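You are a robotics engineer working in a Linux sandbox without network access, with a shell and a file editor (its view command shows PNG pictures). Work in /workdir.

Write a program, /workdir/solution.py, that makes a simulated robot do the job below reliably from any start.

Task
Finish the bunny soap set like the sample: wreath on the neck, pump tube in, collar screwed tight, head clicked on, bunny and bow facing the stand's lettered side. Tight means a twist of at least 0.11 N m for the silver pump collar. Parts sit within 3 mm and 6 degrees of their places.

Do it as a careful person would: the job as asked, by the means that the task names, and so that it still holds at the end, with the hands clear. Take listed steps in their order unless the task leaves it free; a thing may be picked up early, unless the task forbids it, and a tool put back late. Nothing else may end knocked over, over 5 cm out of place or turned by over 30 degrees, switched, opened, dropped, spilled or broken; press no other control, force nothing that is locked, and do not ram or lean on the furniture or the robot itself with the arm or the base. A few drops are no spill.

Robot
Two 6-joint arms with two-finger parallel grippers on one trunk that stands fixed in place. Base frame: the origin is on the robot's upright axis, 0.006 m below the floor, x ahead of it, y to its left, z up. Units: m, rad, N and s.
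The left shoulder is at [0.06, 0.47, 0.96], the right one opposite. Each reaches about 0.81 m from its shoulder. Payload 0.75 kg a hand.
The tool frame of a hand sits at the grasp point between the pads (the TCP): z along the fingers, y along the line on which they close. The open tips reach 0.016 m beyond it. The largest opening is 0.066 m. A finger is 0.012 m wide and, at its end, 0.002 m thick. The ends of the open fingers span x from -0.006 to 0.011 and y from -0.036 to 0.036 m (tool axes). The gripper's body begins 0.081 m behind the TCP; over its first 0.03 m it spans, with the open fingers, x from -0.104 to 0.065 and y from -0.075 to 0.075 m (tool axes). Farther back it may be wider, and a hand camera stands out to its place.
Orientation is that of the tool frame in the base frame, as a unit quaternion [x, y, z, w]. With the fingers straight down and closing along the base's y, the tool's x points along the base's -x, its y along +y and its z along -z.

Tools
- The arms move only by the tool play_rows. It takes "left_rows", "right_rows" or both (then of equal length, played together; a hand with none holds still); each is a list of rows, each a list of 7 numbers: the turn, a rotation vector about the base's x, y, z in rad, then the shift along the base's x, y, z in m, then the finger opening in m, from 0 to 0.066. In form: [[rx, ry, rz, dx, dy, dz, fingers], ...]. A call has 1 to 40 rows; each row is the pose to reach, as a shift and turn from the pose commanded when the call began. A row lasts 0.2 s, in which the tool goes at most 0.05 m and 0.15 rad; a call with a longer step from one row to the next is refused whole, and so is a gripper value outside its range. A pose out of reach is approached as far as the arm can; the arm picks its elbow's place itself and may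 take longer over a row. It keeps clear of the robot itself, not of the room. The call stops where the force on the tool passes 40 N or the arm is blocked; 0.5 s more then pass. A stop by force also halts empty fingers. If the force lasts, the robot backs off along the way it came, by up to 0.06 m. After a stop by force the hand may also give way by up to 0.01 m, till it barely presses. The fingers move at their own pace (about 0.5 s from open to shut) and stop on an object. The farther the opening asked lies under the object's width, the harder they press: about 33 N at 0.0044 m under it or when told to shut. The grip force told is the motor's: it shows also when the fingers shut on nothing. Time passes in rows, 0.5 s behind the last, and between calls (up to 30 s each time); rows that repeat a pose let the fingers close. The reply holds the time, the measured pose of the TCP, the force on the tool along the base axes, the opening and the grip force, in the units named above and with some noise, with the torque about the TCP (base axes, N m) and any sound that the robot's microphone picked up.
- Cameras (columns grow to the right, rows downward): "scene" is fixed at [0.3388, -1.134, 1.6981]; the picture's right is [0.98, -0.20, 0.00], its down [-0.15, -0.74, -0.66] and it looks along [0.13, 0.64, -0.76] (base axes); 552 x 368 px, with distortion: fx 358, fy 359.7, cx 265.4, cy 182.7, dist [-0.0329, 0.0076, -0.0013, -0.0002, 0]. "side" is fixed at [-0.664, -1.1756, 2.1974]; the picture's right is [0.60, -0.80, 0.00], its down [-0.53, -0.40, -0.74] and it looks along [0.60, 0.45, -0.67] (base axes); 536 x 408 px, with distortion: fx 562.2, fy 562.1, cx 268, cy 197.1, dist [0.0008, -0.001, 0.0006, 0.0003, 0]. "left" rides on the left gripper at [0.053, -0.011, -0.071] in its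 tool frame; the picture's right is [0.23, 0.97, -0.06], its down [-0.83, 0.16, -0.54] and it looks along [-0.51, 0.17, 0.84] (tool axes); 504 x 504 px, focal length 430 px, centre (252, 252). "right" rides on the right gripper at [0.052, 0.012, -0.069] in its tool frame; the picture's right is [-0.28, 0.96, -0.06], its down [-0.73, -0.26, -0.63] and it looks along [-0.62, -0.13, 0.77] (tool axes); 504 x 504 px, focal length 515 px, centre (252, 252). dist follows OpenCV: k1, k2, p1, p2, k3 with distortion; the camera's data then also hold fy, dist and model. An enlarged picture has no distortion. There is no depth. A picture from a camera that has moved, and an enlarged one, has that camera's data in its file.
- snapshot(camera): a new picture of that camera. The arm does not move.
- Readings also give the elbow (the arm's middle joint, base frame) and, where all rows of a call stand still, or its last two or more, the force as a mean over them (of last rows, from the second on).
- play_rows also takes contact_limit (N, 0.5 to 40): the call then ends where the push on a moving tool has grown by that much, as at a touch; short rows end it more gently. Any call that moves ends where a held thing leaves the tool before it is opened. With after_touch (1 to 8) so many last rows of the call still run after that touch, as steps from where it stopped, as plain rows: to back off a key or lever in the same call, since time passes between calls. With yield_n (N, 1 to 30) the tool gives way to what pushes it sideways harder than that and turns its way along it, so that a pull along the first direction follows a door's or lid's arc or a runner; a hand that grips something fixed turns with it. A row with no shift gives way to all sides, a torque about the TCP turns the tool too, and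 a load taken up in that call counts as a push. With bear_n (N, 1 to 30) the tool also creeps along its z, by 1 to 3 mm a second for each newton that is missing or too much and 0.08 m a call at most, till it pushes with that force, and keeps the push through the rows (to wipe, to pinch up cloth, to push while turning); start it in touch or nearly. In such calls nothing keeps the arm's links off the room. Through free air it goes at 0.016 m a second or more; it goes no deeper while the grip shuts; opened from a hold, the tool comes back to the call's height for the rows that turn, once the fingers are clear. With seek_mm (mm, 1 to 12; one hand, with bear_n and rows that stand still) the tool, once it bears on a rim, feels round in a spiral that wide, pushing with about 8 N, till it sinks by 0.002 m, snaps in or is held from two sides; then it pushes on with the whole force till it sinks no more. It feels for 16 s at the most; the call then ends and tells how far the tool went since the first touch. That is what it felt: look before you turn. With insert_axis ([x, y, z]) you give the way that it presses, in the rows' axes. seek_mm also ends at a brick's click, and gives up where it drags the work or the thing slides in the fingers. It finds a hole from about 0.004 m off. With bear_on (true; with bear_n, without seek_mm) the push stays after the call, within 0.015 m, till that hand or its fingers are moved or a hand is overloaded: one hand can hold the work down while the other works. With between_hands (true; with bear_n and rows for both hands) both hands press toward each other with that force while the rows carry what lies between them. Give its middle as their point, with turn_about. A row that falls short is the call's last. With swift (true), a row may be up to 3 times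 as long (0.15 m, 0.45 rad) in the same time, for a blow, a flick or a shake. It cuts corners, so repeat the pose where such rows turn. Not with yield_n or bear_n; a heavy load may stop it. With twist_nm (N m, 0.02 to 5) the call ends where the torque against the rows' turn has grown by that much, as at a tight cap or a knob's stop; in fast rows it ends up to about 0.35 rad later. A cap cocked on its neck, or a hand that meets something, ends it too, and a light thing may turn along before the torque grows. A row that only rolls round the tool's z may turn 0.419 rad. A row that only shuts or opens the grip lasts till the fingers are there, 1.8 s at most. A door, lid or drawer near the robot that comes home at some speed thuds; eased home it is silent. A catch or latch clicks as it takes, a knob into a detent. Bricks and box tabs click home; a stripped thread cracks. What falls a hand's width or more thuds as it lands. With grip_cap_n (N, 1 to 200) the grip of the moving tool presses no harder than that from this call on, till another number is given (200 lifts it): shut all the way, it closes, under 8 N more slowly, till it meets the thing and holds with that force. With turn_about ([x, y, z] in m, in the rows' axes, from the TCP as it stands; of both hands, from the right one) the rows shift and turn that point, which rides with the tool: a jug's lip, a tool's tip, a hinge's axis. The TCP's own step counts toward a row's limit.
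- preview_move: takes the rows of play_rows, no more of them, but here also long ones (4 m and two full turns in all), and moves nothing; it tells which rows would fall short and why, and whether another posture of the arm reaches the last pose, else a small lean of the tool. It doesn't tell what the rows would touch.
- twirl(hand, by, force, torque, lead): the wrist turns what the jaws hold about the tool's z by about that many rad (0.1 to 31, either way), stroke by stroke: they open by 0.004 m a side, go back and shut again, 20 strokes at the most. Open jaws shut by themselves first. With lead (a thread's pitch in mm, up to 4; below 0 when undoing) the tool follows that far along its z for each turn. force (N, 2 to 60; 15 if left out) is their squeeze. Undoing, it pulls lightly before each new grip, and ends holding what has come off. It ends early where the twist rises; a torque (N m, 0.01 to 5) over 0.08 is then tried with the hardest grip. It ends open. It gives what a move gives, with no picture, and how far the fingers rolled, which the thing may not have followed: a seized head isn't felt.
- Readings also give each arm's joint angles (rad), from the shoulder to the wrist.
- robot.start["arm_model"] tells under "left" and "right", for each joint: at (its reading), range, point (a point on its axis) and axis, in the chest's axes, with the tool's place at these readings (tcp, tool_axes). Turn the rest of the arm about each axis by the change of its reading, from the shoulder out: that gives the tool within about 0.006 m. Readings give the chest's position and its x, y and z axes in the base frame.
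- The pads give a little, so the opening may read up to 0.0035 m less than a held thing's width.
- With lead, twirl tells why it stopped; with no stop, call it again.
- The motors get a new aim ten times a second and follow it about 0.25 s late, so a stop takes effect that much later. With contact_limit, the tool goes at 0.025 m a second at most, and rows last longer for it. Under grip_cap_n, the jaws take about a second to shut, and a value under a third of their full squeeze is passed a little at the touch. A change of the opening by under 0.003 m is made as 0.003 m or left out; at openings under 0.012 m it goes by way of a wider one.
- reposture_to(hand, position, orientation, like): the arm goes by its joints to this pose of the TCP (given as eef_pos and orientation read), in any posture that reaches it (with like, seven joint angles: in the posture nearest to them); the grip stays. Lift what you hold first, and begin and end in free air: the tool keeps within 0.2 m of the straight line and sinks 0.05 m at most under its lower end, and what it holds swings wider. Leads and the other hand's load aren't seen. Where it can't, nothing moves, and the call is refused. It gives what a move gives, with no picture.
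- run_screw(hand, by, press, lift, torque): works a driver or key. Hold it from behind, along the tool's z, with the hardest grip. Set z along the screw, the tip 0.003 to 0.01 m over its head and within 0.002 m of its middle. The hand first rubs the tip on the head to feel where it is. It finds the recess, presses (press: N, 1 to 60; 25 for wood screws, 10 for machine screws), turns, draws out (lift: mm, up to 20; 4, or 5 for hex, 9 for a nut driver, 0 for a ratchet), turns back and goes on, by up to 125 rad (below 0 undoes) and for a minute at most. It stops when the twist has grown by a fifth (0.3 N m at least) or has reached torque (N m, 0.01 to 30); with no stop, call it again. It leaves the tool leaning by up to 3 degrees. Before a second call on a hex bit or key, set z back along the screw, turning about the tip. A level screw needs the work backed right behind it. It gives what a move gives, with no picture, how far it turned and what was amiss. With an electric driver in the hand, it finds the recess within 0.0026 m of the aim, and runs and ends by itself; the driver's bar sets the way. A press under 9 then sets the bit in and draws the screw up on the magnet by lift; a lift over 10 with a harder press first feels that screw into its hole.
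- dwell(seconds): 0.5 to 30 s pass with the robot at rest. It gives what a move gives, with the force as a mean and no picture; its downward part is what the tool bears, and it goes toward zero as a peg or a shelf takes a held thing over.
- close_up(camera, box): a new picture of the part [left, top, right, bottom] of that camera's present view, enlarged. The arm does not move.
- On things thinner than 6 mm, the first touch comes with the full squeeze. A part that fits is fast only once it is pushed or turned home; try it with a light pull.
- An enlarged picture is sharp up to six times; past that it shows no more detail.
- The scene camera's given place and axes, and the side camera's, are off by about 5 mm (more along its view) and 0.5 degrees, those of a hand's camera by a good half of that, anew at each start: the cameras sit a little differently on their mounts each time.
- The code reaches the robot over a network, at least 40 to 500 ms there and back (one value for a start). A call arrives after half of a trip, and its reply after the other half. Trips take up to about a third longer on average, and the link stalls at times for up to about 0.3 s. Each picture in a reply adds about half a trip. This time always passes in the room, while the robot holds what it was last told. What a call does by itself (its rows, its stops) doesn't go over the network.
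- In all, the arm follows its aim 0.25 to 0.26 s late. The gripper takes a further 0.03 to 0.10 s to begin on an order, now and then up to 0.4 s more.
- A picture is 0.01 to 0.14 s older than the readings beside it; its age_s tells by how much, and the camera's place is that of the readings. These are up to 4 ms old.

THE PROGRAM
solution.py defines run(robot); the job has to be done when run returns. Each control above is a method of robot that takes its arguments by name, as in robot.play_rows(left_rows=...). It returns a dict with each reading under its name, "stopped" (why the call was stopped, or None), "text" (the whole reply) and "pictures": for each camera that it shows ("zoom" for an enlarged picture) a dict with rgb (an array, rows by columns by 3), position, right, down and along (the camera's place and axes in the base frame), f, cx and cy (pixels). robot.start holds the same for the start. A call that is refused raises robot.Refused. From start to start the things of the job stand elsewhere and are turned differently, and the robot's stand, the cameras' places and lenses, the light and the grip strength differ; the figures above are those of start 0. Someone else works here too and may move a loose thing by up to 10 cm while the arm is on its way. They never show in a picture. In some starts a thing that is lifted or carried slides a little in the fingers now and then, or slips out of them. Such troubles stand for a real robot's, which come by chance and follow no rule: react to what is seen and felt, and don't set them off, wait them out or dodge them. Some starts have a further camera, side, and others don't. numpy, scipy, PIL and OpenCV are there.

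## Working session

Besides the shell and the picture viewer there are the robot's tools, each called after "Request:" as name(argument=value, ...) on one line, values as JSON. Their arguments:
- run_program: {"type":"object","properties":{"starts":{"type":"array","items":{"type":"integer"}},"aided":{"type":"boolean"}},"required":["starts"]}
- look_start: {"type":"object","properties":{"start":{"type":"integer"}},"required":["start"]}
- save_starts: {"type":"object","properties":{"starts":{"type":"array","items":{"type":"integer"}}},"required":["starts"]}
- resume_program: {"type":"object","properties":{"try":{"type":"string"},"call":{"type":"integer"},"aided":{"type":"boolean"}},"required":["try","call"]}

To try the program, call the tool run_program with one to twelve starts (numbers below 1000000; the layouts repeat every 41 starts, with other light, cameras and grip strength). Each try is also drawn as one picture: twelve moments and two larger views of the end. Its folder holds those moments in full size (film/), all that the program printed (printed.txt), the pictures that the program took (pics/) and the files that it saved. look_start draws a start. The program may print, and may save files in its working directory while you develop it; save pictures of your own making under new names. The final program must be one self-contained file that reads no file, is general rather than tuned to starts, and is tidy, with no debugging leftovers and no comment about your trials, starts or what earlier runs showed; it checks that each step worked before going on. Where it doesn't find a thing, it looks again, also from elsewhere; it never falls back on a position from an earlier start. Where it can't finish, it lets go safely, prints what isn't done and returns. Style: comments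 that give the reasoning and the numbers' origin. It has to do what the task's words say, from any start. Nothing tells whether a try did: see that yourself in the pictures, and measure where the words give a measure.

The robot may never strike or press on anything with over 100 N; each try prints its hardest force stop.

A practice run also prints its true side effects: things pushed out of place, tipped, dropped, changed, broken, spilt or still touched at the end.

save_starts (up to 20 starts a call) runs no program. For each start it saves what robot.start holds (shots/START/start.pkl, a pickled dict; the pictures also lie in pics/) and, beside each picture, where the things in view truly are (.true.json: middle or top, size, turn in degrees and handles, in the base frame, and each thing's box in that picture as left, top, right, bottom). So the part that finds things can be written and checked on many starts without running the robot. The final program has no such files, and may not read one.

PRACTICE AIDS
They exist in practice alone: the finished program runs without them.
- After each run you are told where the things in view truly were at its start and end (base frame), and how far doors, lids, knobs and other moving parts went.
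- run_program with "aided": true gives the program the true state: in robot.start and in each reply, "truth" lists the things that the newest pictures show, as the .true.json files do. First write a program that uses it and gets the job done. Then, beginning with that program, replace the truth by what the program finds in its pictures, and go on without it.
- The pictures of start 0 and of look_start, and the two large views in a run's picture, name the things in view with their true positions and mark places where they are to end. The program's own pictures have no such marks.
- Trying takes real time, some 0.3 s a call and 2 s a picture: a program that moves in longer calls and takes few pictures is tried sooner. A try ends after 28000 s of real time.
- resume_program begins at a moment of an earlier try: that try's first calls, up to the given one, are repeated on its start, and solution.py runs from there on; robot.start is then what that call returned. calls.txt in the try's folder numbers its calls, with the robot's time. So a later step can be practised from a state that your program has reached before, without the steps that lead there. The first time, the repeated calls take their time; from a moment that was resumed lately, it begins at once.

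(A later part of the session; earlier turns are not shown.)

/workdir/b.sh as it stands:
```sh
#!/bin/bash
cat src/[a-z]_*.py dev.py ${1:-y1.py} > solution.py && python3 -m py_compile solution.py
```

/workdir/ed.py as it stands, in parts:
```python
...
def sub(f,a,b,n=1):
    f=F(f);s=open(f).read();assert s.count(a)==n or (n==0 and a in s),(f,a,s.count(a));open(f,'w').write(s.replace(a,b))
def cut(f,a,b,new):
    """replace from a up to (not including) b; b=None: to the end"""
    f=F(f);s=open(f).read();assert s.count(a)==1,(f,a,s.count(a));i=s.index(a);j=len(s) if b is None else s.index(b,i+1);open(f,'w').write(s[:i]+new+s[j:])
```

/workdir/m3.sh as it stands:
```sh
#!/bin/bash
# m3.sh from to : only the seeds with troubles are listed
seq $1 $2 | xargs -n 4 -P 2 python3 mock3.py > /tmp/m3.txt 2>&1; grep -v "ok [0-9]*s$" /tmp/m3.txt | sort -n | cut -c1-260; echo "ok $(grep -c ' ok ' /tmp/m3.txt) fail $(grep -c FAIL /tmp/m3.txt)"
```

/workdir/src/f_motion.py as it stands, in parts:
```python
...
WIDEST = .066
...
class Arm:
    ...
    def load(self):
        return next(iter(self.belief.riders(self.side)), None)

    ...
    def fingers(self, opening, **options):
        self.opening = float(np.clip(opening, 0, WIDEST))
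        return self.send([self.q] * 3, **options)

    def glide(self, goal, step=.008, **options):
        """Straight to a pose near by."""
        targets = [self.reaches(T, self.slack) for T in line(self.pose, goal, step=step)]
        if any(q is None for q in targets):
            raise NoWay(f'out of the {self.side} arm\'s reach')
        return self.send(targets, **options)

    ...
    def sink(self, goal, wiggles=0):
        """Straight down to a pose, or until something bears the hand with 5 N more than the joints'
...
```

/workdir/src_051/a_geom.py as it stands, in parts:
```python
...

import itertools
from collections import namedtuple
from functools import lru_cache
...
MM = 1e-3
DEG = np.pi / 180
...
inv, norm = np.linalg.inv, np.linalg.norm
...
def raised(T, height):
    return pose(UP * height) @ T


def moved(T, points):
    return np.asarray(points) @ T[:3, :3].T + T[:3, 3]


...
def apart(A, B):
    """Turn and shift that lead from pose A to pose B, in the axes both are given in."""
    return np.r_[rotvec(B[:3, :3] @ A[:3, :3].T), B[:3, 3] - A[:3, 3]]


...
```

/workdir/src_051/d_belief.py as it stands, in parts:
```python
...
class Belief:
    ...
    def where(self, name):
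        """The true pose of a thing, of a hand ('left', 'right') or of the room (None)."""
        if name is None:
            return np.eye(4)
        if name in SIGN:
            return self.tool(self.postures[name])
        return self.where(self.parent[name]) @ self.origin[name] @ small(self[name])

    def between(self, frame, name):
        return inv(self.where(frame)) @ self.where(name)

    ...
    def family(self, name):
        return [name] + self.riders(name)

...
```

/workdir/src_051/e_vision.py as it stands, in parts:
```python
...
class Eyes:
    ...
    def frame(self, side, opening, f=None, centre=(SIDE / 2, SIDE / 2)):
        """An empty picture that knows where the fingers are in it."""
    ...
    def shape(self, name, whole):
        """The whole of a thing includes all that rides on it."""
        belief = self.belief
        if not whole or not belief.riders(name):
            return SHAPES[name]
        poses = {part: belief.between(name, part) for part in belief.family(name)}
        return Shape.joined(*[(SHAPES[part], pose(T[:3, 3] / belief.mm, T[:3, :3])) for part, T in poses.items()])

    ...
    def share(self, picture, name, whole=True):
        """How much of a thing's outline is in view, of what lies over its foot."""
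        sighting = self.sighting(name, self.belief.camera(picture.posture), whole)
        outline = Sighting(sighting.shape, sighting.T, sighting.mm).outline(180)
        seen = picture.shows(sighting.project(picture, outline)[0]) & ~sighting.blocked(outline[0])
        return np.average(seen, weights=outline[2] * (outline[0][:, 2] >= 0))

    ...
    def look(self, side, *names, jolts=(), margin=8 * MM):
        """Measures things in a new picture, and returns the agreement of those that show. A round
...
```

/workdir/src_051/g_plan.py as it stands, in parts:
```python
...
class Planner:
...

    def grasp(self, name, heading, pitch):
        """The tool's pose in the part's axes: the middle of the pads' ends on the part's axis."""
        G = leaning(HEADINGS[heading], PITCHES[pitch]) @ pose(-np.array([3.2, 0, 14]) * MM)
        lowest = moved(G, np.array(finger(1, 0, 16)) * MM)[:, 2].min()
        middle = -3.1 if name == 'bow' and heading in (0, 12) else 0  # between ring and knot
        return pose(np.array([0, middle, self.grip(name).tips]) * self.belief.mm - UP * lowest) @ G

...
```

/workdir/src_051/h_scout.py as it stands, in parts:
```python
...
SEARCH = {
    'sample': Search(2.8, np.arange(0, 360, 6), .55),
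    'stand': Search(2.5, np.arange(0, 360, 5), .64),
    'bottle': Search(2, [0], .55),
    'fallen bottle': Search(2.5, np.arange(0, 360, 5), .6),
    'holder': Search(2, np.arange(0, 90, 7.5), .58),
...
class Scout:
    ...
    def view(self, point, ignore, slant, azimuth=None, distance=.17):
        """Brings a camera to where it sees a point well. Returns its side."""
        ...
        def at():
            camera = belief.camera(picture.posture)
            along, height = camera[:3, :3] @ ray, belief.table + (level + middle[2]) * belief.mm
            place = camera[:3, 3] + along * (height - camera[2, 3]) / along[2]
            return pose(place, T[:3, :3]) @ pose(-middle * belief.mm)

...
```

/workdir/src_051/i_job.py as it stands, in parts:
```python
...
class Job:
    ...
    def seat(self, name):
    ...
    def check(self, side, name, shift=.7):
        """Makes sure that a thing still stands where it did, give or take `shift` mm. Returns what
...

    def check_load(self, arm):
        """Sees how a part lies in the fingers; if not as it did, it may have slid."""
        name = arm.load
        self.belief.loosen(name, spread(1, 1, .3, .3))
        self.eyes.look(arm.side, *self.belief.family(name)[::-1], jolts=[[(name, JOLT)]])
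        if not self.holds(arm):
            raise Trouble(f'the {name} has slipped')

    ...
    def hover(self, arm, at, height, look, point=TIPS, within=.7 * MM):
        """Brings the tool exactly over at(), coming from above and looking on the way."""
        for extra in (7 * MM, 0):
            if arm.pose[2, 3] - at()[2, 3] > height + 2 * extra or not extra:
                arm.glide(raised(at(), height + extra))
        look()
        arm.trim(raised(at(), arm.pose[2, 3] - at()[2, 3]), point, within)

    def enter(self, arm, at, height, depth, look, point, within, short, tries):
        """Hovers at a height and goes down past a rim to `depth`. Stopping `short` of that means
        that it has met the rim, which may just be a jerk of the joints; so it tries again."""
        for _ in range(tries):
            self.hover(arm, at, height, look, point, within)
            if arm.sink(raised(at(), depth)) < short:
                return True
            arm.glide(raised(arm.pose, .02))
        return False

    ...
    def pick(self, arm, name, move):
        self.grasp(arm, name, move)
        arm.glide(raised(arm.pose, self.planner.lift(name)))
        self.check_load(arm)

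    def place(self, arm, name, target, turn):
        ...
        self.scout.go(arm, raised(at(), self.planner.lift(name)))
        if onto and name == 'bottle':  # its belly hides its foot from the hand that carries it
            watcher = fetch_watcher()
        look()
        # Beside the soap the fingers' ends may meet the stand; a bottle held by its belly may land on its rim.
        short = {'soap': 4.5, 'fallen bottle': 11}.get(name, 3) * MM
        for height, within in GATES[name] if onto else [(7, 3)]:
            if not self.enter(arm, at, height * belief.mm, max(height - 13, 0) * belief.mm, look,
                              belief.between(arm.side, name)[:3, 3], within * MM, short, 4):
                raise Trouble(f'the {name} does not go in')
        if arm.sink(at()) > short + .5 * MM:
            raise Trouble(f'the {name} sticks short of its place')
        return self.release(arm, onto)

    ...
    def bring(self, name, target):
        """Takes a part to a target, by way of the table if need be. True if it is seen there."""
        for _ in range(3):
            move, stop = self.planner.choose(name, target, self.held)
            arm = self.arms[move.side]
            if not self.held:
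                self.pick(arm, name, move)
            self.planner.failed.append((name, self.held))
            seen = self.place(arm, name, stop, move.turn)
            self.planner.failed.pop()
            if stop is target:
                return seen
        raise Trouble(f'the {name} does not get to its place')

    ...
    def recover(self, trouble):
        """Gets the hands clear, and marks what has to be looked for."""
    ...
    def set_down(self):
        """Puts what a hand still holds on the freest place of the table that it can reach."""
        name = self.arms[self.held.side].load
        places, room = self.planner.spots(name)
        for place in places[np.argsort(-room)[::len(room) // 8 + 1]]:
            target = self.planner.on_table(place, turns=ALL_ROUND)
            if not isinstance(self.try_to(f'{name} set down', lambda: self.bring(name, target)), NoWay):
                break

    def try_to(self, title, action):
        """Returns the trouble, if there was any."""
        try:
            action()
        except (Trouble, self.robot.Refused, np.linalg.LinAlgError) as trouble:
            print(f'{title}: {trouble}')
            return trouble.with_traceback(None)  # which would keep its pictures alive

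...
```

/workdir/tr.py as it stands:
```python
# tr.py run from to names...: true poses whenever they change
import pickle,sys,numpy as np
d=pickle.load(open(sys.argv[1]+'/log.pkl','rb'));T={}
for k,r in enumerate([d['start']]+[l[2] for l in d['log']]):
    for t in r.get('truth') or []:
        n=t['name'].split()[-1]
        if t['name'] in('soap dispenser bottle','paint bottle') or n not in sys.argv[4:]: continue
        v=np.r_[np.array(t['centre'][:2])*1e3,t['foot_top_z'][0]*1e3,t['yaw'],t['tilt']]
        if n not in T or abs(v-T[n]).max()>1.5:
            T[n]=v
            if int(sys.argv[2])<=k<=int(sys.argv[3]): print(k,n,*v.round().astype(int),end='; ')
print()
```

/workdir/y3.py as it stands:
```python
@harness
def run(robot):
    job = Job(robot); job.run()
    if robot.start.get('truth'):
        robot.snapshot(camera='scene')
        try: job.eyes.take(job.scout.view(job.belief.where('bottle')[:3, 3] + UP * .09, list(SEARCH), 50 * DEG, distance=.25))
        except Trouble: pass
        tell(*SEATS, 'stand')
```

```bash
cd /workdir && cat > /tmp/e.py <<'E'
from ed import *
cut('i', "    def enter(self", "    def grasp(self", '''    def enter(self, arm, at, height, depth, look, point, within, short, tries, snug=False):
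        """Hovers at a height and goes down past a rim to `depth`. Stopping `short` of that means
        that it has met the rim, which may just be a jerk of the joints; so it tries again. Drawing
        back from a snug fit may lift the bottle for a while, which misleads the next try."""
        for again in range(tries):
            self.hover(arm, at, height, look, point, within)
            entered = arm.sink(raised(at(), depth)) < short
            if snug and (again or not entered):
                entered = self.work_in(arm, at, look)
            if entered:
                return True
            arm.glide(raised(arm.pose, .02))
        return False

    def work_in(self, arm, at, look):
        """A millimetre off, the head jams on the stem's chamfer, and wiggling gets it on. Farther
        off, it would only tip in the fingers. True once it is seen to be on."""
        for wiggles in (1, 1, 0):
            look()
            miss = apart(self.seat('head').at(), self.belief.where('head'))
            if norm(miss[:2]) > 5 * DEG or norm(miss[3:5]) > 2.2 * MM:
                return False
            if miss[5] < 2.5 * MM:
                return True
            left = arm.sink(at(), wiggles)
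        return left < 3 * MM

''')
sub('i', "                              belief.between(arm.side, name)[:3, 3], within * MM, short, 4):",
 "                              belief.between(arm.side, name)[:3, 3], within * MM, short, 4, onto and name == 'head'):")
sub('i', "    def check_load(self, arm):", '''    def roll_call(self, place):
        """A thing may have been moved unseen, by up to 10 cm. All that could have got in the way at
        a place (within 7 cm of it) have to be seen where they were."""
        belief, side = self.belief, None
        for name in [name for name in SEARCH if name not in self.scout.missing and belief.parent[name] is None]:
            middle = moved(belief.where(name), self.eyes.shape(name, whole=True).middle * belief.mm)
            if name != 'tube' and norm((middle - place)[:2]) < .17:
                with contextlib.suppress(NoWay):
                    if side is None or self.eyes.share(self.eyes.frame(side, WIDEST), name) < .7:
                        side = self.scout.view(middle, [*belief.family(name), 'tube'], 25 * DEG, distance=.28)
                    self.check(side, name, 1.5)

    def check_load(self, arm):''')
sub('i', '''            arm = self.arms[move.side]
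            if not self.held:
                self.pick(arm, name, move)''', '''            arm = self.arms[move.side]
            if stop.onto is None:
                self.roll_call(stop.at()[:3, 3])
            if not self.held:
                if name in dict(self.planner.failed):
                    self.roll_call(self.belief.where(name)[:3, 3])
                self.pick(arm, name, move)''')
cut('i', "            if not isinstance(self.try_to(f'{name} set down'", "    def try_to", '''            self.recover(self.try_to(f'{name} set down', lambda: self.bring(name, target)))
            if not self.held:
                break

''')
sub('a', "import itertools\n", "import contextlib\nimport itertools\n")
E
PYTHONPATH=. python3 /tmp/e.py; head -40 src/a_geom.py; cat jumps.py; cat mock2.py | head -60
```

```text
"""Finishes the bunny soap set.

The hand cameras find each part by its outline and go on measuring it while it is taken and put on.
Wreath, tube and collar go on the bottle; one hand holds the belly while the other screws the collar
tight. The bow's ring has to go on before the head is clicked on. Last, soap and bottle go into the
stand's recesses, as in the sample. Each step is checked, and tried again if it did not work.
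"""

import contextlib
import itertools
from collections import namedtuple
from functools import lru_cache

import cv2
import numpy as np
from scipy.interpolate import PchipInterpolator
from scipy.linalg import block_diag
from scipy.spatial import ConvexHull, KDTree
from scipy.spatial.transform import Rotation

MM = 1e-3
DEG = np.pi / 180
UP = np.array([0., 0., 1.])
inv, norm = np.linalg.inv, np.linalg.norm


# ----------------------------------------------------------------------------------------------
# Poses (4 x 4 matrices)
# ----------------------------------------------------------------------------------------------

def rot(vector):
    return cv2.Rodrigues(np.array(vector, float))[0]


def rotvec(R):
    axis = np.array([R[2, 1] - R[1, 2], R[0, 2] - R[2, 0], R[1, 0] - R[0, 1]]) / 2
    sin, cos = norm(axis), (R[0, 0] + R[1, 1] + R[2, 2] - 1) / 2
    if sin < 1e-6:
        return axis if cos > 0 else cv2.Rodrigues(np.array(R[:3, :3]))[0].ravel()
    return axis * np.arctan2(sin, cos) / sin
import pickle,sys,numpy as np
for run in sys.argv[1:]:
    try: d=pickle.load(open(run+'/log.pkl','rb'))
    except Exception: continue
    txt=open(run+'/printed.txt').read()
    L=[l for l in txt.splitlines() if ':' in l and 'force' not in l]
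    print(run[5:],[l[:70] for l in L[:4]])
"""ideal kinematics, no vision: planning test. usage: mock2.py layouts..."""
from lib import *
import traceback,json
from lay import T as TR
exec(compile(open('dev.py').read(),'dev.py','exec'))
checkpoint=lambda *a:None
class Mock:
    class Refused(Exception): pass
    def __init__(s,st):
        s.start=pickle.load(open(f'/workdir/shots/{st}/start.pkl','rb'));s.start['truth']=list(TR[st].values());s.n=0;s.bent={h:1 for h in SIGN}
        s.T={h:Posture(s.start,h).read for h in SIGN};s.o={h:.066 for h in SIGN}
    def reply(s):
        r=dict(stopped=None,text='',heard='snap');s.n+=1
        for h,T in s.T.items():
            q=inverse(h,T,s.bent[h]);assert q is not None
            r.update({h+'_eef_pos':T[:3,3].tolist(),h+'_orientation':Rotation.from_matrix(T[:3,:3]).as_quat(),h+'_opening':s.o[h],h+'_gripper_force':0,h+'_contact_force':[0,0,0],h+'_wrist_torque':[0,0,0],h+'_joint angles':np.insert(q,2,0)})
        return r
    def play_rows(s,**k):
        for h in SIGN:
            if h+'_rows' in k:
                assert 0<len(k[h+'_rows'])<=40;json.dumps(k);w=np.array(k[h+'_rows'][-1]);s.T[h]=stepped(s.T[h],w[:6])
                if w[6]: s.o[h]=w[6]
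                elif k.get('grip_cap_n') in (6,20): s.o[h]-=.008 if s.o[h]<.066 else .006
        return s.reply()
    def reposture_to(s,hand,like,**k): q=np.delete(like,2);s.T[hand]=forward(hand,q);s.bent[hand]=np.sign(q[4]);return s.reply()
Eyes.look=lambda s,side,*n,**k:dict.fromkeys(n,.8);Eyes.take=Eyes.close_up=Eyes.measure=Eyes.measure_fingers=lambda *a,**k:1;Eyes.bunny=lambda *a:0.
_st=Job.stroke
def st(s,arm): _st(s,arm);B=s.belief;B.put('collar','bottle',lambda:B.up(114.9));return True
Job.stroke=st
_er=Job.error;Job.error=lambda s,n,fast=False:(0,0) if n=='head' else _er(s,n,fast)
def rec(s,t): raise t
Job.recover=rec;Arm.PLAY=Arm.PLAY*0
for lay in map(int,sys.argv[1:]):
    out=[]
    def say(*a):
        if a[0]=='>' and a[1]=='place': out.append(a[2].split()[1]+':'+DEV['mv']+('' if a[2].split()[2] in('bottle','stand') else '->T'))
        if a[1:2]==('choose',): m=a[4].split()[0][1:].split('/');DEV['mv']=m[0][0]+m[2][1:]+m[4]
        if a[1:2]==('bench',): out.append('B')
    m=Mock(lay%20);job=Job(m);B=job.belief;t=TR[lay%20]['marble soap stand'];B.x[0]=t['size'][0]/.14;B.x[1]=t['foot_top_z'][0];t0=time.time()
    if lay>=20:
        rng=np.random.default_rng(lay);d=rng.uniform(-.03,.03,2);m.start['truth']=[dict(t,centre=np.array(t['centre'][:2])+d,yaw=t['yaw']+(rng.uniform(0,360) if short(t) in('bottle','bow') else 180*rng.integers(2)*(short(t)!='sample'))) for t in m.start['truth']]
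    try:
        aided_survey(job)
        for title,step in job.steps(): job.attempt(title,step)
        for a in job.arms.values(): a.park()
    except Trouble as e: out.append('FAIL '+str(e)+' '+'>'.join(f.name for f in traceback.extract_tb(e.__traceback__)[4:] if f.name not in('w','<lambda>','attempt')))
    print(lay,m.n,f'{time.time()-t0:.0f}s',*out,flush=True)
```

```bash
cd /workdir && cat > mv.py <<'E'
# things that changed place on the table while no hand held anything
import glob,pickle,numpy as np
for f in sorted(glob.glob('runs/0[2-5][0-9]_start*/log.pkl')):
    if f[5:8] not in('027','028','029','030','032','033','034','035','036','039','040','042','044','051'): continue
    try: d=pickle.load(open(f,'rb'))
    except Exception: continue
    T={};o=[];held=-99
    for k,r in enumerate([d['start']]+[l[2] for l in d['log']]):
        if 'left_gripper_force' in r and max(r['left_gripper_force'],r['right_gripper_force'])>3: held=k
        for t in r.get('truth') or []:
            n=t['name'];c=np.array(t['centre'])
            if 'paint' in n: continue
            if n in T and np.linalg.norm(c-T[n][1])>.015 and held<T[n][0]-3: o.append(f"{n.split()[-1]}@{k}:{np.linalg.norm(c-T[n][1])*1e3:.0f}")
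            T[n]=k,c
    if o: print(f[5:8]+'/'+f.split('start')[1][:-8],*o[:3],end=' ; ')
E
python3 mv.py; export OMP_NUM_THREADS=1; ./b.sh y3.py; ./m3.sh 1000 1007
```

```text
027/43 collar@143:91 ; 027/44 bow@273:51 bow@274:43 ; 027/49 bow@247:72 ; 027/50 head@333:90 ; 027/52 head@371:58 ; 028/60 wreath@30:57 wreath@31:28 ; 029/54 bow@297:53 bow@298:44 ; 029/55 wreath@60:30 ; 030/42 wreath@30:80 ; 030/51 soap@385:73 ; 032/84 collar@158:54 collar@160:29 ; 033/86 head@362:54 head@363:45 ; 034/101 head@422:56 ; 034/124 bow@166:62 ; 034/96 collar@174:50 collar@175:17 ; 034/97 wreath@48:58 ; 034/98 collar@173:61 ; 035/131 wreath@47:72 ; 036/130 head@347:60 ; 036/134 head@412:56 ; 036/135 wreath@47:56 ; 039/164 head@380:99 ; 039/172 head@334:91 ; 044/63 soap@325:53 ; 044/64 head@353:74 ; 051/103 wreath@49:55 ; 051/205 collar@64:66 ; 051/216 wreath@75:51 ; 051/217 bow@313:72 ; 1001 L2 ok 51s x311 | collar:out of right arm's reach@_g>glide x2;
ok 8 fail 0
```

```bash
cd /workdir && grep -n "def roll_call\|def work_in\|def wiggle\|self.roll_call\|import contextlib" src/*.py && ./b.sh y3.py && awk 'length>120{print FILENAME": "FNR}' src/*.py; tail -9 solution.py
```

```text
src/a_geom.py:9:import contextlib
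src/f_motion.py:333:    def wiggle(self, radius=1.2 * MM):
src/i_job.py:55:    def roll_call(self, place):
src/i_job.py:101:    def work_in(self, arm, at, look):
src/i_job.py:205:                self.roll_call(stop.at()[:3, 3])
src/i_job.py:208:                    self.roll_call(self.belief.where(name)[:3, 3])
    return run
@harness
def run(robot):
    job = Job(robot); job.run()
    if robot.start.get('truth'):
        robot.snapshot(camera='scene')
        try: job.eyes.take(job.scout.view(job.belief.where('bottle')[:3, 3] + UP * .09, list(SEARCH), 50 * DEG, distance=.25))
        except Trouble: pass
        tell(*SEATS, 'stand')
```

Request:
run_program(starts=[205,208,206,207,209,211,212,213], aided=true)

```text
start 205: the program ran to its end; ended at 1481 s after 885 calls; force stops 0; side effects: set head on the floor; picture: runs/056_start205/film.png
truly, at the start (base frame, m): marble soap stand middle [0.512, 0.01, 0.773], turned -104.0 degrees; small bunny bottle middle [0.54, 0.134, 0.824], turned 108.0 degrees; paper rose wreath middle [0.468, 0.151, 0.771], turned -148.0 degrees; white pump tube middle [0.507, 0.276, 0.842], turned 143.0 degrees; purple satin bow middle [0.383, -0.092, 0.771], turned -163.0 degrees; oval guest soap middle [0.418, -0.035, 0.775], turned 36.0 degrees; silver pump collar middle [0.402, 0.157, 0.773], turned -159.0 degrees; silver pump head middle [0.346, -0.249, 0.774], turned 128.0 degrees; sample soap set middle [0.464, -0.21, 0.859], turned -97.0 degrees; tall pump holder middle [0.507, 0.276, 0.821], turned -107.0 degrees; sealed sequin box middle [0.632, 0.303, 0.781], turned -96.0 degrees; black plastic tray middle [0.632, 0.303, 0.771], turned -96.0 degrees; scalloped paper plate middle [0.704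, 0.127, 0.811], turned -70.0 degrees; wrapped napkin pack middle [0.735, 0.137, 0.812], turned -69.0 degrees; flat paintbrush middle [0.647, -0.218, 0.769], turned 27.0 degrees; paint bottle cap middle [0.733, 0.408, 0.999], turned -12.0 degrees
truly, at the end (base frame, m): marble soap stand middle [0.512, 0.01, 0.773], turned -104.0 degrees; small bunny bottle middle [0.382, 0.073, 0.824], turned 166.0 degrees; paper rose wreath middle [0.381, 0.073, 0.868], turned -147.0 degrees; white pump tube middle [0.382, 0.073, 0.847], turned 91.0 degrees; purple satin bow middle [0.383, 0.075, 0.894], turned 168.0 degrees; oval guest soap middle [0.418, -0.035, 0.775], turned 36.0 degrees; silver pump collar middle [0.382, 0.073, 0.88], turned 46.0 degrees; silver pump head middle [0.264, 0.234, 0.013], turned 166.0 degrees; sample soap set middle [0.464, -0.21, 0.859], turned -97.0 degrees; tall pump holder middle [0.507, 0.276, 0.821], turned -107.0 degrees; glitter jar lid middle [0.602, 0.531, 0.874], turned -45.0 degrees; glitter jar middle [0.602, 0.531, 0.821], turned -45.0 degrees; paint bottle cap middle [0.733, 0.408, 0.999], turned -12.0 degrees; sealed sequin box middle [0.632, 0.303, 0.781], turned -96.0 degrees; paint bottle middle [0.733, 0.408, 0.954], turned -12.0 degrees; black plastic tray middle [0.632, 0.303, 0.771], turned -96.0 degrees
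head on: the head is not to be seen where it should be
head on: the head is not to be seen where it should be
head on: not found: head
head on: not found: head
head on: not found: head
Not done: head on, head clicked, soap on the stand, bottle on the stand, all parts in their places

start 208: the program ran to its end; ended at 935 s after 576 calls; force stops 0; side effects: none; picture: runs/056_start208/film.png
truly, at the start (base frame, m): marble soap stand middle [0.428, 0.045, 0.77], turned 160.0 degrees; small bunny bottle middle [0.494, 0.203, 0.821], turned -44.0 degrees; paper rose wreath middle [0.327, -0.047, 0.768], turned 179.0 degrees; white pump tube middle [0.372, 0.276, 0.839], turned -128.0 degrees; purple satin bow middle [0.323, 0.037, 0.769], turned 113.0 degrees; oval guest soap middle [0.407, 0.154, 0.772], turned 71.0 degrees; silver pump collar middle [0.484, 0.142, 0.77], turned -121.0 degrees; silver pump head middle [0.314, 0.157, 0.771], turned -130.0 degrees; tall pump holder middle [0.372, 0.276, 0.819], turned -90.0 degrees; sample soap set middle [0.436, -0.108, 0.856], turned -96.0 degrees; sealed sequin box middle [0.524, 0.416, 0.778], turned -40.0 degrees; paint bottle cap middle [0.659, 0.46, 0.996], turned -21.0 degrees; paint bottle middle [0.659, 0.46, 0.952], turned -21.0 degrees; black plastic tray middle [0.524, 0.416, 0.769], turned -40.0 degrees; glitter jar lid middle [0.486, 0.558, 0.877], turned -83.0 degrees; scalloped paper plate middle [0.635, 0.202, 0.812], turned -72.0 degrees
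truly, at the end (base frame, m): marble soap stand middle [0.428, 0.045, 0.77], turned 160.0 degrees; small bunny bottle middle [0.457, 0.035, 0.83], turned 160.0 degrees; paper rose wreath middle [0.457, 0.036, 0.873], turned -29.0 degrees; white pump tube middle [0.457, 0.036, 0.852], turned 73.0 degrees; purple satin bow middle [0.458, 0.038, 0.899], turned 161.0 degrees; oval guest soap middle [0.399, 0.057, 0.781], turned -21.0 degrees; silver pump collar middle [0.457, 0.035, 0.885], turned -90.0 degrees; silver pump head middle [0.444, 0.04, 0.92], turned 161.0 degrees; sample soap set middle [0.436, -0.108, 0.856], turned -96.0 degrees; tall pump holder middle [0.372, 0.276, 0.819], turned -90.0 degrees; glitter jar lid middle [0.486, 0.558, 0.877], turned -83.0 degrees; flat paintbrush middle [0.6, -0.102, 0.767], turned -12.0 degrees; sealed sequin box middle [0.524, 0.416, 0.778], turned -40.0 degrees; glitter jar middle [0.486, 0.558, 0.822], turned -83.0 degrees; paint bottle cap middle [0.659, 0.46, 0.996], turned -21.0 degrees; black plastic tray middle [0.524, 0.416, 0.769], turned -40.0 degrees
The soap set is finished.

start 206: the program ran to its end; ended at 953 s after 579 calls; force stops 0; side effects: none; picture: runs/056_start206/film.png
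truly, at the start (base frame, m): marble soap stand middle [0.479, 0.028, 0.776], turned -75.0 degrees; small bunny bottle middle [0.453, 0.182, 0.83], turned 12.0 degrees; paper rose wreath middle [0.339, 0.148, 0.773], turned -119.0 degrees; white pump tube middle [0.414, 0.297, 0.849], turned -40.0 degrees; purple satin bow middle [0.326, 0.07, 0.774], turned 126.0 degrees; oval guest soap middle [0.35, -0.027, 0.778], turned -69.0 degrees; silver pump collar middle [0.329, -0.245, 0.776], turned 47.0 degrees; silver pump head middle [0.33, -0.142, 0.777], turned -97.0 degrees; tall pump holder middle [0.414, 0.297, 0.827], turned -75.0 degrees; sample soap set middle [0.425, -0.195, 0.868], turned -71.0 degrees; scalloped paper plate middle [0.639, 0.172, 0.817], turned -66.0 degrees; glitter jar lid middle [0.446, 0.521, 0.879], turned -34.0 degrees; sealed sequin box middle [0.591, 0.366, 0.783], turned -101.0 degrees; black plastic tray middle [0.591, 0.366, 0.773], turned -101.0 degrees; glitter jar middle [0.446, 0.521, 0.825], turned -34.0 degrees; paint bottle middle [0.626, 0.502, 0.957], turned -29.0 degrees
truly, at the end (base frame, m): marble soap stand middle [0.479, 0.028, 0.776], turned -75.0 degrees; small bunny bottle middle [0.472, 0.06, 0.839], turned -75.0 degrees; paper rose wreath middle [0.472, 0.059, 0.886], turned -6.0 degrees; white pump tube middle [0.472, 0.06, 0.864], turned 96.0 degrees; purple satin bow middle [0.469, 0.059, 0.913], turned -76.0 degrees; oval guest soap middle [0.489, -0.003, 0.787], turned -74.0 degrees; silver pump collar middle [0.472, 0.06, 0.899], turned 62.0 degrees; silver pump head middle [0.476, 0.045, 0.937], turned -75.0 degrees; tall pump holder middle [0.414, 0.297, 0.827], turned -75.0 degrees; sample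 soap set middle [0.425, -0.195, 0.868], turned -71.0 degrees; scalloped paper plate middle [0.639, 0.172, 0.817], turned -66.0 degrees; sealed sequin box middle [0.591, 0.366, 0.783], turned -101.0 degrees; black plastic tray middle [0.591, 0.366, 0.773], turned -101.0 degrees; glitter jar lid middle [0.446, 0.521, 0.879], turned -34.0 degrees; glitter jar middle [0.446, 0.521, 0.825], turned -34.0 degrees
truly, parts that move: white craft case lid turns from 0 (shut) to 105 (open) degrees: -0 at the start, -0 to -0 on the way, -0 at the end
soap on the stand: the soap is not to be seen where it should be
The soap set is finished.

start 207: the program ran to its end; ended at 843 s after 561 calls; force stops 0; side effects: none; picture: runs/056_start207/film.png
truly, at the start (base frame, m): marble soap stand middle [0.43, 0.099, 0.767], turned 177.0 degrees; small bunny bottle middle [0.276, 0.285, 0.824], turned -85.0 degrees; paper rose wreath middle [0.31, 0.168, 0.764], turned -133.0 degrees; white pump tube middle [0.388, 0.273, 0.844], turned 82.0 degrees; purple satin bow middle [0.297, -0.001, 0.765], turned 52.0 degrees; oval guest soap middle [0.313, -0.071, 0.769], turned 108.0 degrees; silver pump collar middle [0.333, -0.173, 0.767], turned -158.0 degrees; silver pump head middle [0.325, 0.05, 0.768], turned -77.0 degrees; tall pump holder middle [0.388, 0.273, 0.821], turned -74.0 degrees; sample soap set middle [0.422, -0.071, 0.863], turned -87.0 degrees; scalloped paper plate middle [0.571, 0.294, 0.807], turned -62.0 degrees; wrapped napkin pack middle [0.596, 0.305, 0.804], turned -61.0 degrees
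truly, at the end (base frame, m): marble soap stand middle [0.43, 0.099, 0.767], turned 177.0 degrees; small bunny bottle middle [0.463, 0.098, 0.834], turned 177.0 degrees; paper rose wreath middle [0.463, 0.098, 0.882], turned 177.0 degrees; white pump tube middle [0.464, 0.099, 0.859], turned 16.0 degrees; purple satin bow middle [0.464, 0.103, 0.911], turned 179.0 degrees; oval guest soap middle [0.396, 0.1, 0.778], turned -3.0 degrees; silver pump collar middle [0.463, 0.098, 0.896], turned 88.0 degrees; silver pump head middle [0.448, 0.1, 0.936], turned 176.0 degrees; tall pump holder middle [0.388, 0.273, 0.821], turned -74.0 degrees; scalloped paper plate middle [0.571, 0.294, 0.807], turned -62.0 degrees; sample soap set middle [0.422, -0.071, 0.863], turned -87.0 degrees; wrapped napkin pack middle [0.596, 0.305, 0.804], turned -61.0 degrees; gel pen cap middle [0.639, 0.261, 0.763], turned 97.0 degrees; sealed sequin box middle [0.478, 0.454, 0.774], turned -54.0 degrees; marble paperweight middle [0.623, 0.342, 0.782], turned -86.0 degrees; black plastic tray middle [0.478, 0.454, 0.764], turned -54.0 degrees
The soap set is finished.

start 209: the program ran to its end; ended at 783 s after 532 calls; force stops 0; side effects: none; picture: runs/056_start209/film.png
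truly, at the start (base frame, m): marble soap stand middle [0.507, 0.114, 0.766], turned -21.0 degrees; small bunny bottle middle [0.367, 0.227, 0.824], turned -58.0 degrees; paper rose wreath middle [0.285, 0.253, 0.763], turned -26.0 degrees; white pump tube middle [0.361, 0.394, 0.843], turned -2.0 degrees; purple satin bow middle [0.357, 0.023, 0.764], turned -58.0 degrees; oval guest soap middle [0.35, -0.057, 0.768], turned 8.0 degrees; silver pump collar middle [0.316, 0.182, 0.766], turned -88.0 degrees; silver pump head middle [0.341, 0.112, 0.767], turned -85.0 degrees; sample soap set middle [0.442, -0.094, 0.864], turned -87.0 degrees; tall pump holder middle [0.361, 0.394, 0.821], turned -94.0 degrees; sealed sequin box middle [0.515, 0.45, 0.774], turned -124.0 degrees; black plastic tray middle [0.515, 0.45, 0.763], turned -124.0 degrees; scalloped paper plate middle [0.612, 0.291, 0.805], turned -61.0 degrees; glitter jar lid middle [0.39, 0.628, 0.869], turned -116.0 degrees; paint bottle cap middle [0.579, 0.631, 0.991], turned -12.0 degrees; wrapped napkin pack middle [0.638, 0.303, 0.804], turned -60.0 degrees
truly, at the end (base frame, m): marble soap stand middle [0.507, 0.113, 0.766], turned -21.0 degrees; small bunny bottle middle [0.475, 0.127, 0.834], turned -21.0 degrees; paper rose wreath middle [0.475, 0.127, 0.883], turned 30.0 degrees; white pump tube middle [0.475, 0.127, 0.859], turned -82.0 degrees; purple satin bow middle [0.473, 0.124, 0.912], turned -21.0 degrees; oval guest soap middle [0.541, 0.099, 0.778], turned -20.0 degrees; silver pump collar middle [0.475, 0.127, 0.897], turned -35.0 degrees; silver pump head middle [0.489, 0.121, 0.937], turned -23.0 degrees; sample soap set middle [0.442, -0.094, 0.864], turned -87.0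 degrees; tall pump holder middle [0.361, 0.394, 0.821], turned -94.0 degrees; glitter jar lid middle [0.39, 0.628, 0.869], turned -116.0 degrees; sealed sequin box middle [0.515, 0.45, 0.774], turned -124.0 degrees; black plastic tray middle [0.515, 0.45, 0.763], turned -124.0 degrees; flat paintbrush middle [0.682, -0.022, 0.761], turned -11.0 degrees; glitter jar middle [0.39, 0.628, 0.815], turned -116.0 degrees; scalloped paper plate middle [0.612, 0.291, 0.805], turned -61.0 degrees
The soap set is finished.

start 211: the program ran to its end; ended at 906 s after 606 calls; force stops 0; side effects: none; picture: runs/056_start211/film.png
truly, at the start (base frame, m): marble soap stand middle [0.5, 0.062, 0.769], turned -80.0 degrees; small bunny bottle middle [0.405, 0.314, 0.824], turned -57.0 degrees; paper rose wreath middle [0.376, 0.058, 0.767], turned 175.0 degrees; white pump tube middle [0.477, 0.224, 0.843], turned -69.0 degrees; purple satin bow middle [0.369, 0.141, 0.768], turned 0.0 degrees; oval guest soap middle [0.383, -0.02, 0.771], turned 59.0 degrees; silver pump collar middle [0.416, -0.202, 0.769], turned -165.0 degrees; silver pump head middle [0.357, -0.115, 0.77], turned -133.0 degrees; sample soap set middle [0.496, -0.154, 0.862], turned -89.0 degrees; tall pump holder middle [0.477, 0.224, 0.821], turned -99.0 degrees
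truly, at the end (base frame, m): marble soap stand middle [0.5, 0.062, 0.769], turned -80.0 degrees; small bunny bottle middle [0.495, 0.094, 0.833], turned -80.0 degrees; paper rose wreath middle [0.495, 0.095, 0.88], turned -164.0 degrees; white pump tube middle [0.495, 0.094, 0.858], turned 133.0 degrees; purple satin bow middle [0.492, 0.094, 0.908], turned -81.0 degrees; oval guest soap middle [0.507, 0.03, 0.78], turned -78.0 degrees; silver pump collar middle [0.495, 0.094, 0.893], turned -175.0 degrees; silver pump head middle [0.497, 0.08, 0.931], turned -79.0 degrees; sample soap set middle [0.496, -0.154, 0.862], turned -89.0 degrees; glitter jar lid middle [0.476, 0.505, 0.871], turned -49.0 degrees; tall pump holder middle [0.477, 0.224, 0.821], turned -98.0 degrees; glitter jar middle [0.476, 0.505, 0.818], turned -49.0 degrees; paint bottle cap middle [0.626, 0.51, 0.995], turned -6.0 degrees; paint bottle middle [0.626, 0.51, 0.95], turned -6.0 degrees; scalloped paper plate middle [0.663, 0.209, 0.812], turned -64.0 degrees; flat paintbrush middle [0.702, -0.091, 0.766], turned -13.0 degrees
The soap set is finished.

start 212: the program ran to its end; ended at 880 s after 569 calls; force stops 0; side effects: none; picture: runs/056_start212/film.png
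truly, at the start (base frame, m): marble soap stand middle [0.514, 0.055, 0.777], turned -95.0 degrees; small bunny bottle middle [0.477, 0.178, 0.832], turned -68.0 degrees; paper rose wreath middle [0.361, 0.125, 0.774], turned -169.0 degrees; white pump tube middle [0.383, 0.324, 0.851], turned 117.0 degrees; purple satin bow middle [0.392, -0.025, 0.775], turned 170.0 degrees; oval guest soap middle [0.407, -0.228, 0.779], turned 31.0 degrees; silver pump collar middle [0.418, -0.077, 0.777], turned -3.0 degrees; silver pump head middle [0.414, 0.085, 0.778], turned -172.0 degrees; tall pump holder middle [0.383, 0.324, 0.829], turned -100.0 degrees; sample soap set middle [0.535, -0.175, 0.87], turned -87.0 degrees
truly, at the end (base frame, m): marble soap stand middle [0.514, 0.055, 0.777], turned -95.0 degrees; small bunny bottle middle [0.517, 0.089, 0.841], turned -95.0 degrees; paper rose wreath middle [0.516, 0.089, 0.888], turned 133.0 degrees; white pump tube middle [0.517, 0.089, 0.866], turned -70.0 degrees; purple satin bow middle [0.514, 0.089, 0.917], turned -97.0 degrees; oval guest soap middle [0.511, 0.022, 0.788], turned -94.0 degrees; silver pump collar middle [0.517, 0.089, 0.902], turned 49.0 degrees; silver pump head middle [0.516, 0.074, 0.94], turned -95.0 degrees; tall pump holder middle [0.383, 0.324, 0.829], turned -100.0 degrees; scalloped paper plate middle [0.684, 0.181, 0.815], turned -63.0 degrees; sealed sequin box middle [0.559, 0.362, 0.785], turned -87.0 degrees; black plastic tray middle [0.559, 0.362, 0.775], turned -87.0 degrees; wrapped napkin pack middle [0.711, 0.193, 0.815], turned -62.0 degrees; marble paperweight middle [0.738, 0.228, 0.792], turned -87.0 degrees; sample soap set middle [0.535, -0.175, 0.87], turned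 -87.0 degrees; gel pen cap middle [0.751, 0.143, 0.774], turned 96.0 degrees
The soap set is finished.

start 213: the program ran to its end; ended at 957 s after 627 calls; force stops 0; side effects: none; picture: runs/056_start213/film.png
truly, at the start (base frame, m): marble soap stand middle [0.456, 0.016, 0.765], turned -101.0 degrees; small bunny bottle middle [0.481, 0.127, 0.818], turned -74.0 degrees; paper rose wreath middle [0.381, 0.193, 0.763], turned -108.0 degrees; white pump tube middle [0.443, 0.285, 0.835], turned 116.0 degrees; purple satin bow middle [0.37, -0.038, 0.764], turned 115.0 degrees; oval guest soap middle [0.369, -0.233, 0.767], turned 5.0 degrees; silver pump collar middle [0.337, 0.098, 0.765], turned -69.0 degrees; silver pump head middle [0.338, -0.154, 0.766], turned 136.0 degrees; sample soap set middle [0.496, -0.149, 0.854], turned -89.0 degrees; tall pump holder middle [0.443, 0.285, 0.815], turned -87.0 degrees; glitter jar lid middle [0.516, 0.497, 0.883], turned -137.0 degrees
truly, at the end (base frame, m): marble soap stand middle [0.456, 0.016, 0.765], turned -101.0 degrees; small bunny bottle middle [0.462, 0.047, 0.826], turned -99.0 degrees; paper rose wreath middle [0.461, 0.048, 0.871], turned 24.0 degrees; white pump tube middle [0.462, 0.047, 0.85], turned -88.0 degrees; purple satin bow middle [0.459, 0.048, 0.897], turned -98.0 degrees; oval guest soap middle [0.45, -0.015, 0.776], turned -101.0 degrees; silver pump collar middle [0.462, 0.047, 0.884], turned 46.0 degrees; silver pump head middle [0.46, 0.034, 0.919], turned -99.0 degrees; tall pump holder middle [0.443, 0.285, 0.815], turned -87.0 degrees; sample soap set middle [0.496, -0.149, 0.854], turned -89.0 degrees; scalloped paper plate middle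 [0.678, 0.17, 0.806], turned -66.0 degrees; sealed sequin box middle [0.561, 0.372, 0.773], turned -129.0 degrees; black plastic tray middle [0.561, 0.372, 0.763], turned -129.0 degrees; wrapped napkin pack middle [0.707, 0.18, 0.805], turned -65.0 degrees; glitter jar lid middle [0.516, 0.497, 0.883], turned -137.0 degrees; gel pen cap middle [0.74, 0.133, 0.763], turned 93.0 degrees
The soap set is finished.
```

```bash
cd /workdir; grep -n "recover\|> grasp\|> place\| ! \|choose (head" runs/056_start205/dev.txt | cut -c1-140 | tail -22; python3 tr.py runs/056_start205 330 900 head | cut -c1-2500
```

```text
579:312 ! r [ 179.1 -165.3  984.8] F 0 0 -4 T -0.04 o 66.1 0 {'hand': 'right', 'position': [0.179658460655952, -0.16222029632265475, 0.99650
644:343 > grasp (right bow right/h270/p0/t30/c0.1)
668:358 > place (right bow [ 360. -150.] 2)
690:370 > grasp (right bow right/h270/p24/t0/c10.9)
719:390 > place (right bow bottle 0)
779:415 < choose (head bottle) = (right/h15/p0/t120/c0.0 [370. -90.])
797:422 < choose (head bottle None) = (right/h15/p0/t120/c0.0 [370. -90.])
830:438 > grasp (right head right/h15/p0/t120/c0.0)
855:454 > place (right head [370. -90.] 8)
877:466 < choose (head bottle None) = (left/h180/p24/t0/c1.4 bottle)
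878:466 > grasp (left head left/h180/p24/t0/c1.4)
887:473 > recover (the head is not to be seen where it should be)
905:483 < choose (head bottle) = (left/h195/p48/t0/c4.5 bottle)
923:490 < choose (head bottle None) = (left/h195/p48/t0/c4.5 bottle)
943:503 > grasp (left head left/h195/p48/t0/c4.5)
970:520 > place (left head bottle 0)
1151:596 ! l [368.8  76.3 935.1] F 1 1 1 T -0.11 o 26.9 0  {'heard': 'thud, thud'}
1208:617 > recover (the head is not to be seen where it should be)
1353:709 > recover (not found: head)
1486:793 > recover (not found: head)
1618:877 > recover (not found: head)
1623:880 > recover (None)
453 head 345 -250 802 128 0; 455 head 345 -250 812 128 0; 456 head 360 -79 813 121 0; 457 head 358 -76 803 120 0; 459 head 356 -77 779 120 0; 460 head 356 -78 770 120 1; 462 head 357 -77 766 119 0; 471 head 378 -159 765 113 0; 519 head 378 -155 789 114 1; 521 head 368 75 950 165 2; 522 head 369 77 948 166 1; 530 head 371 78 934 166 0; 531 head 371 77 922 166 0; 536 head 367 75 925 169 4; 537 head 367 75 928 171 6; 540 head 365 75 929 171 6; 542 head 368 71 923 173 9; 543 head 365 73 917 173 9; 544 head 364 73 911 172 9; 546 head 367 72 910 173 11; 552 head 367 71 928 173 11; 553 head 367 74 925 166 0; 558 head 368 75 931 162 5; 559 head 367 77 932 161 7; 564 head 364 78 920 157 10; 565 head 365 77 916 156 11; 566 head 365 77 910 157 11; 568 head 365 76 905 157 18; 569 head 364 76 903 157 21; 574 head 363 75 922 157 20; 575 head 365 79 917 166 21; 581 head 363 78 918 165 21; 583 head 361 79 918 165 21; 584 head 361 79 916 165 21; 586 head 361 80 910 165 21; 587 head 363 79 905 164 22; 589 head 362 79 905 166 21; 590 head 363 78 903 166 23; 591 head 363 79 902 165 25; 596 head 300 228 4 63 84; 597 head 264 234 -2 166 90; 
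```

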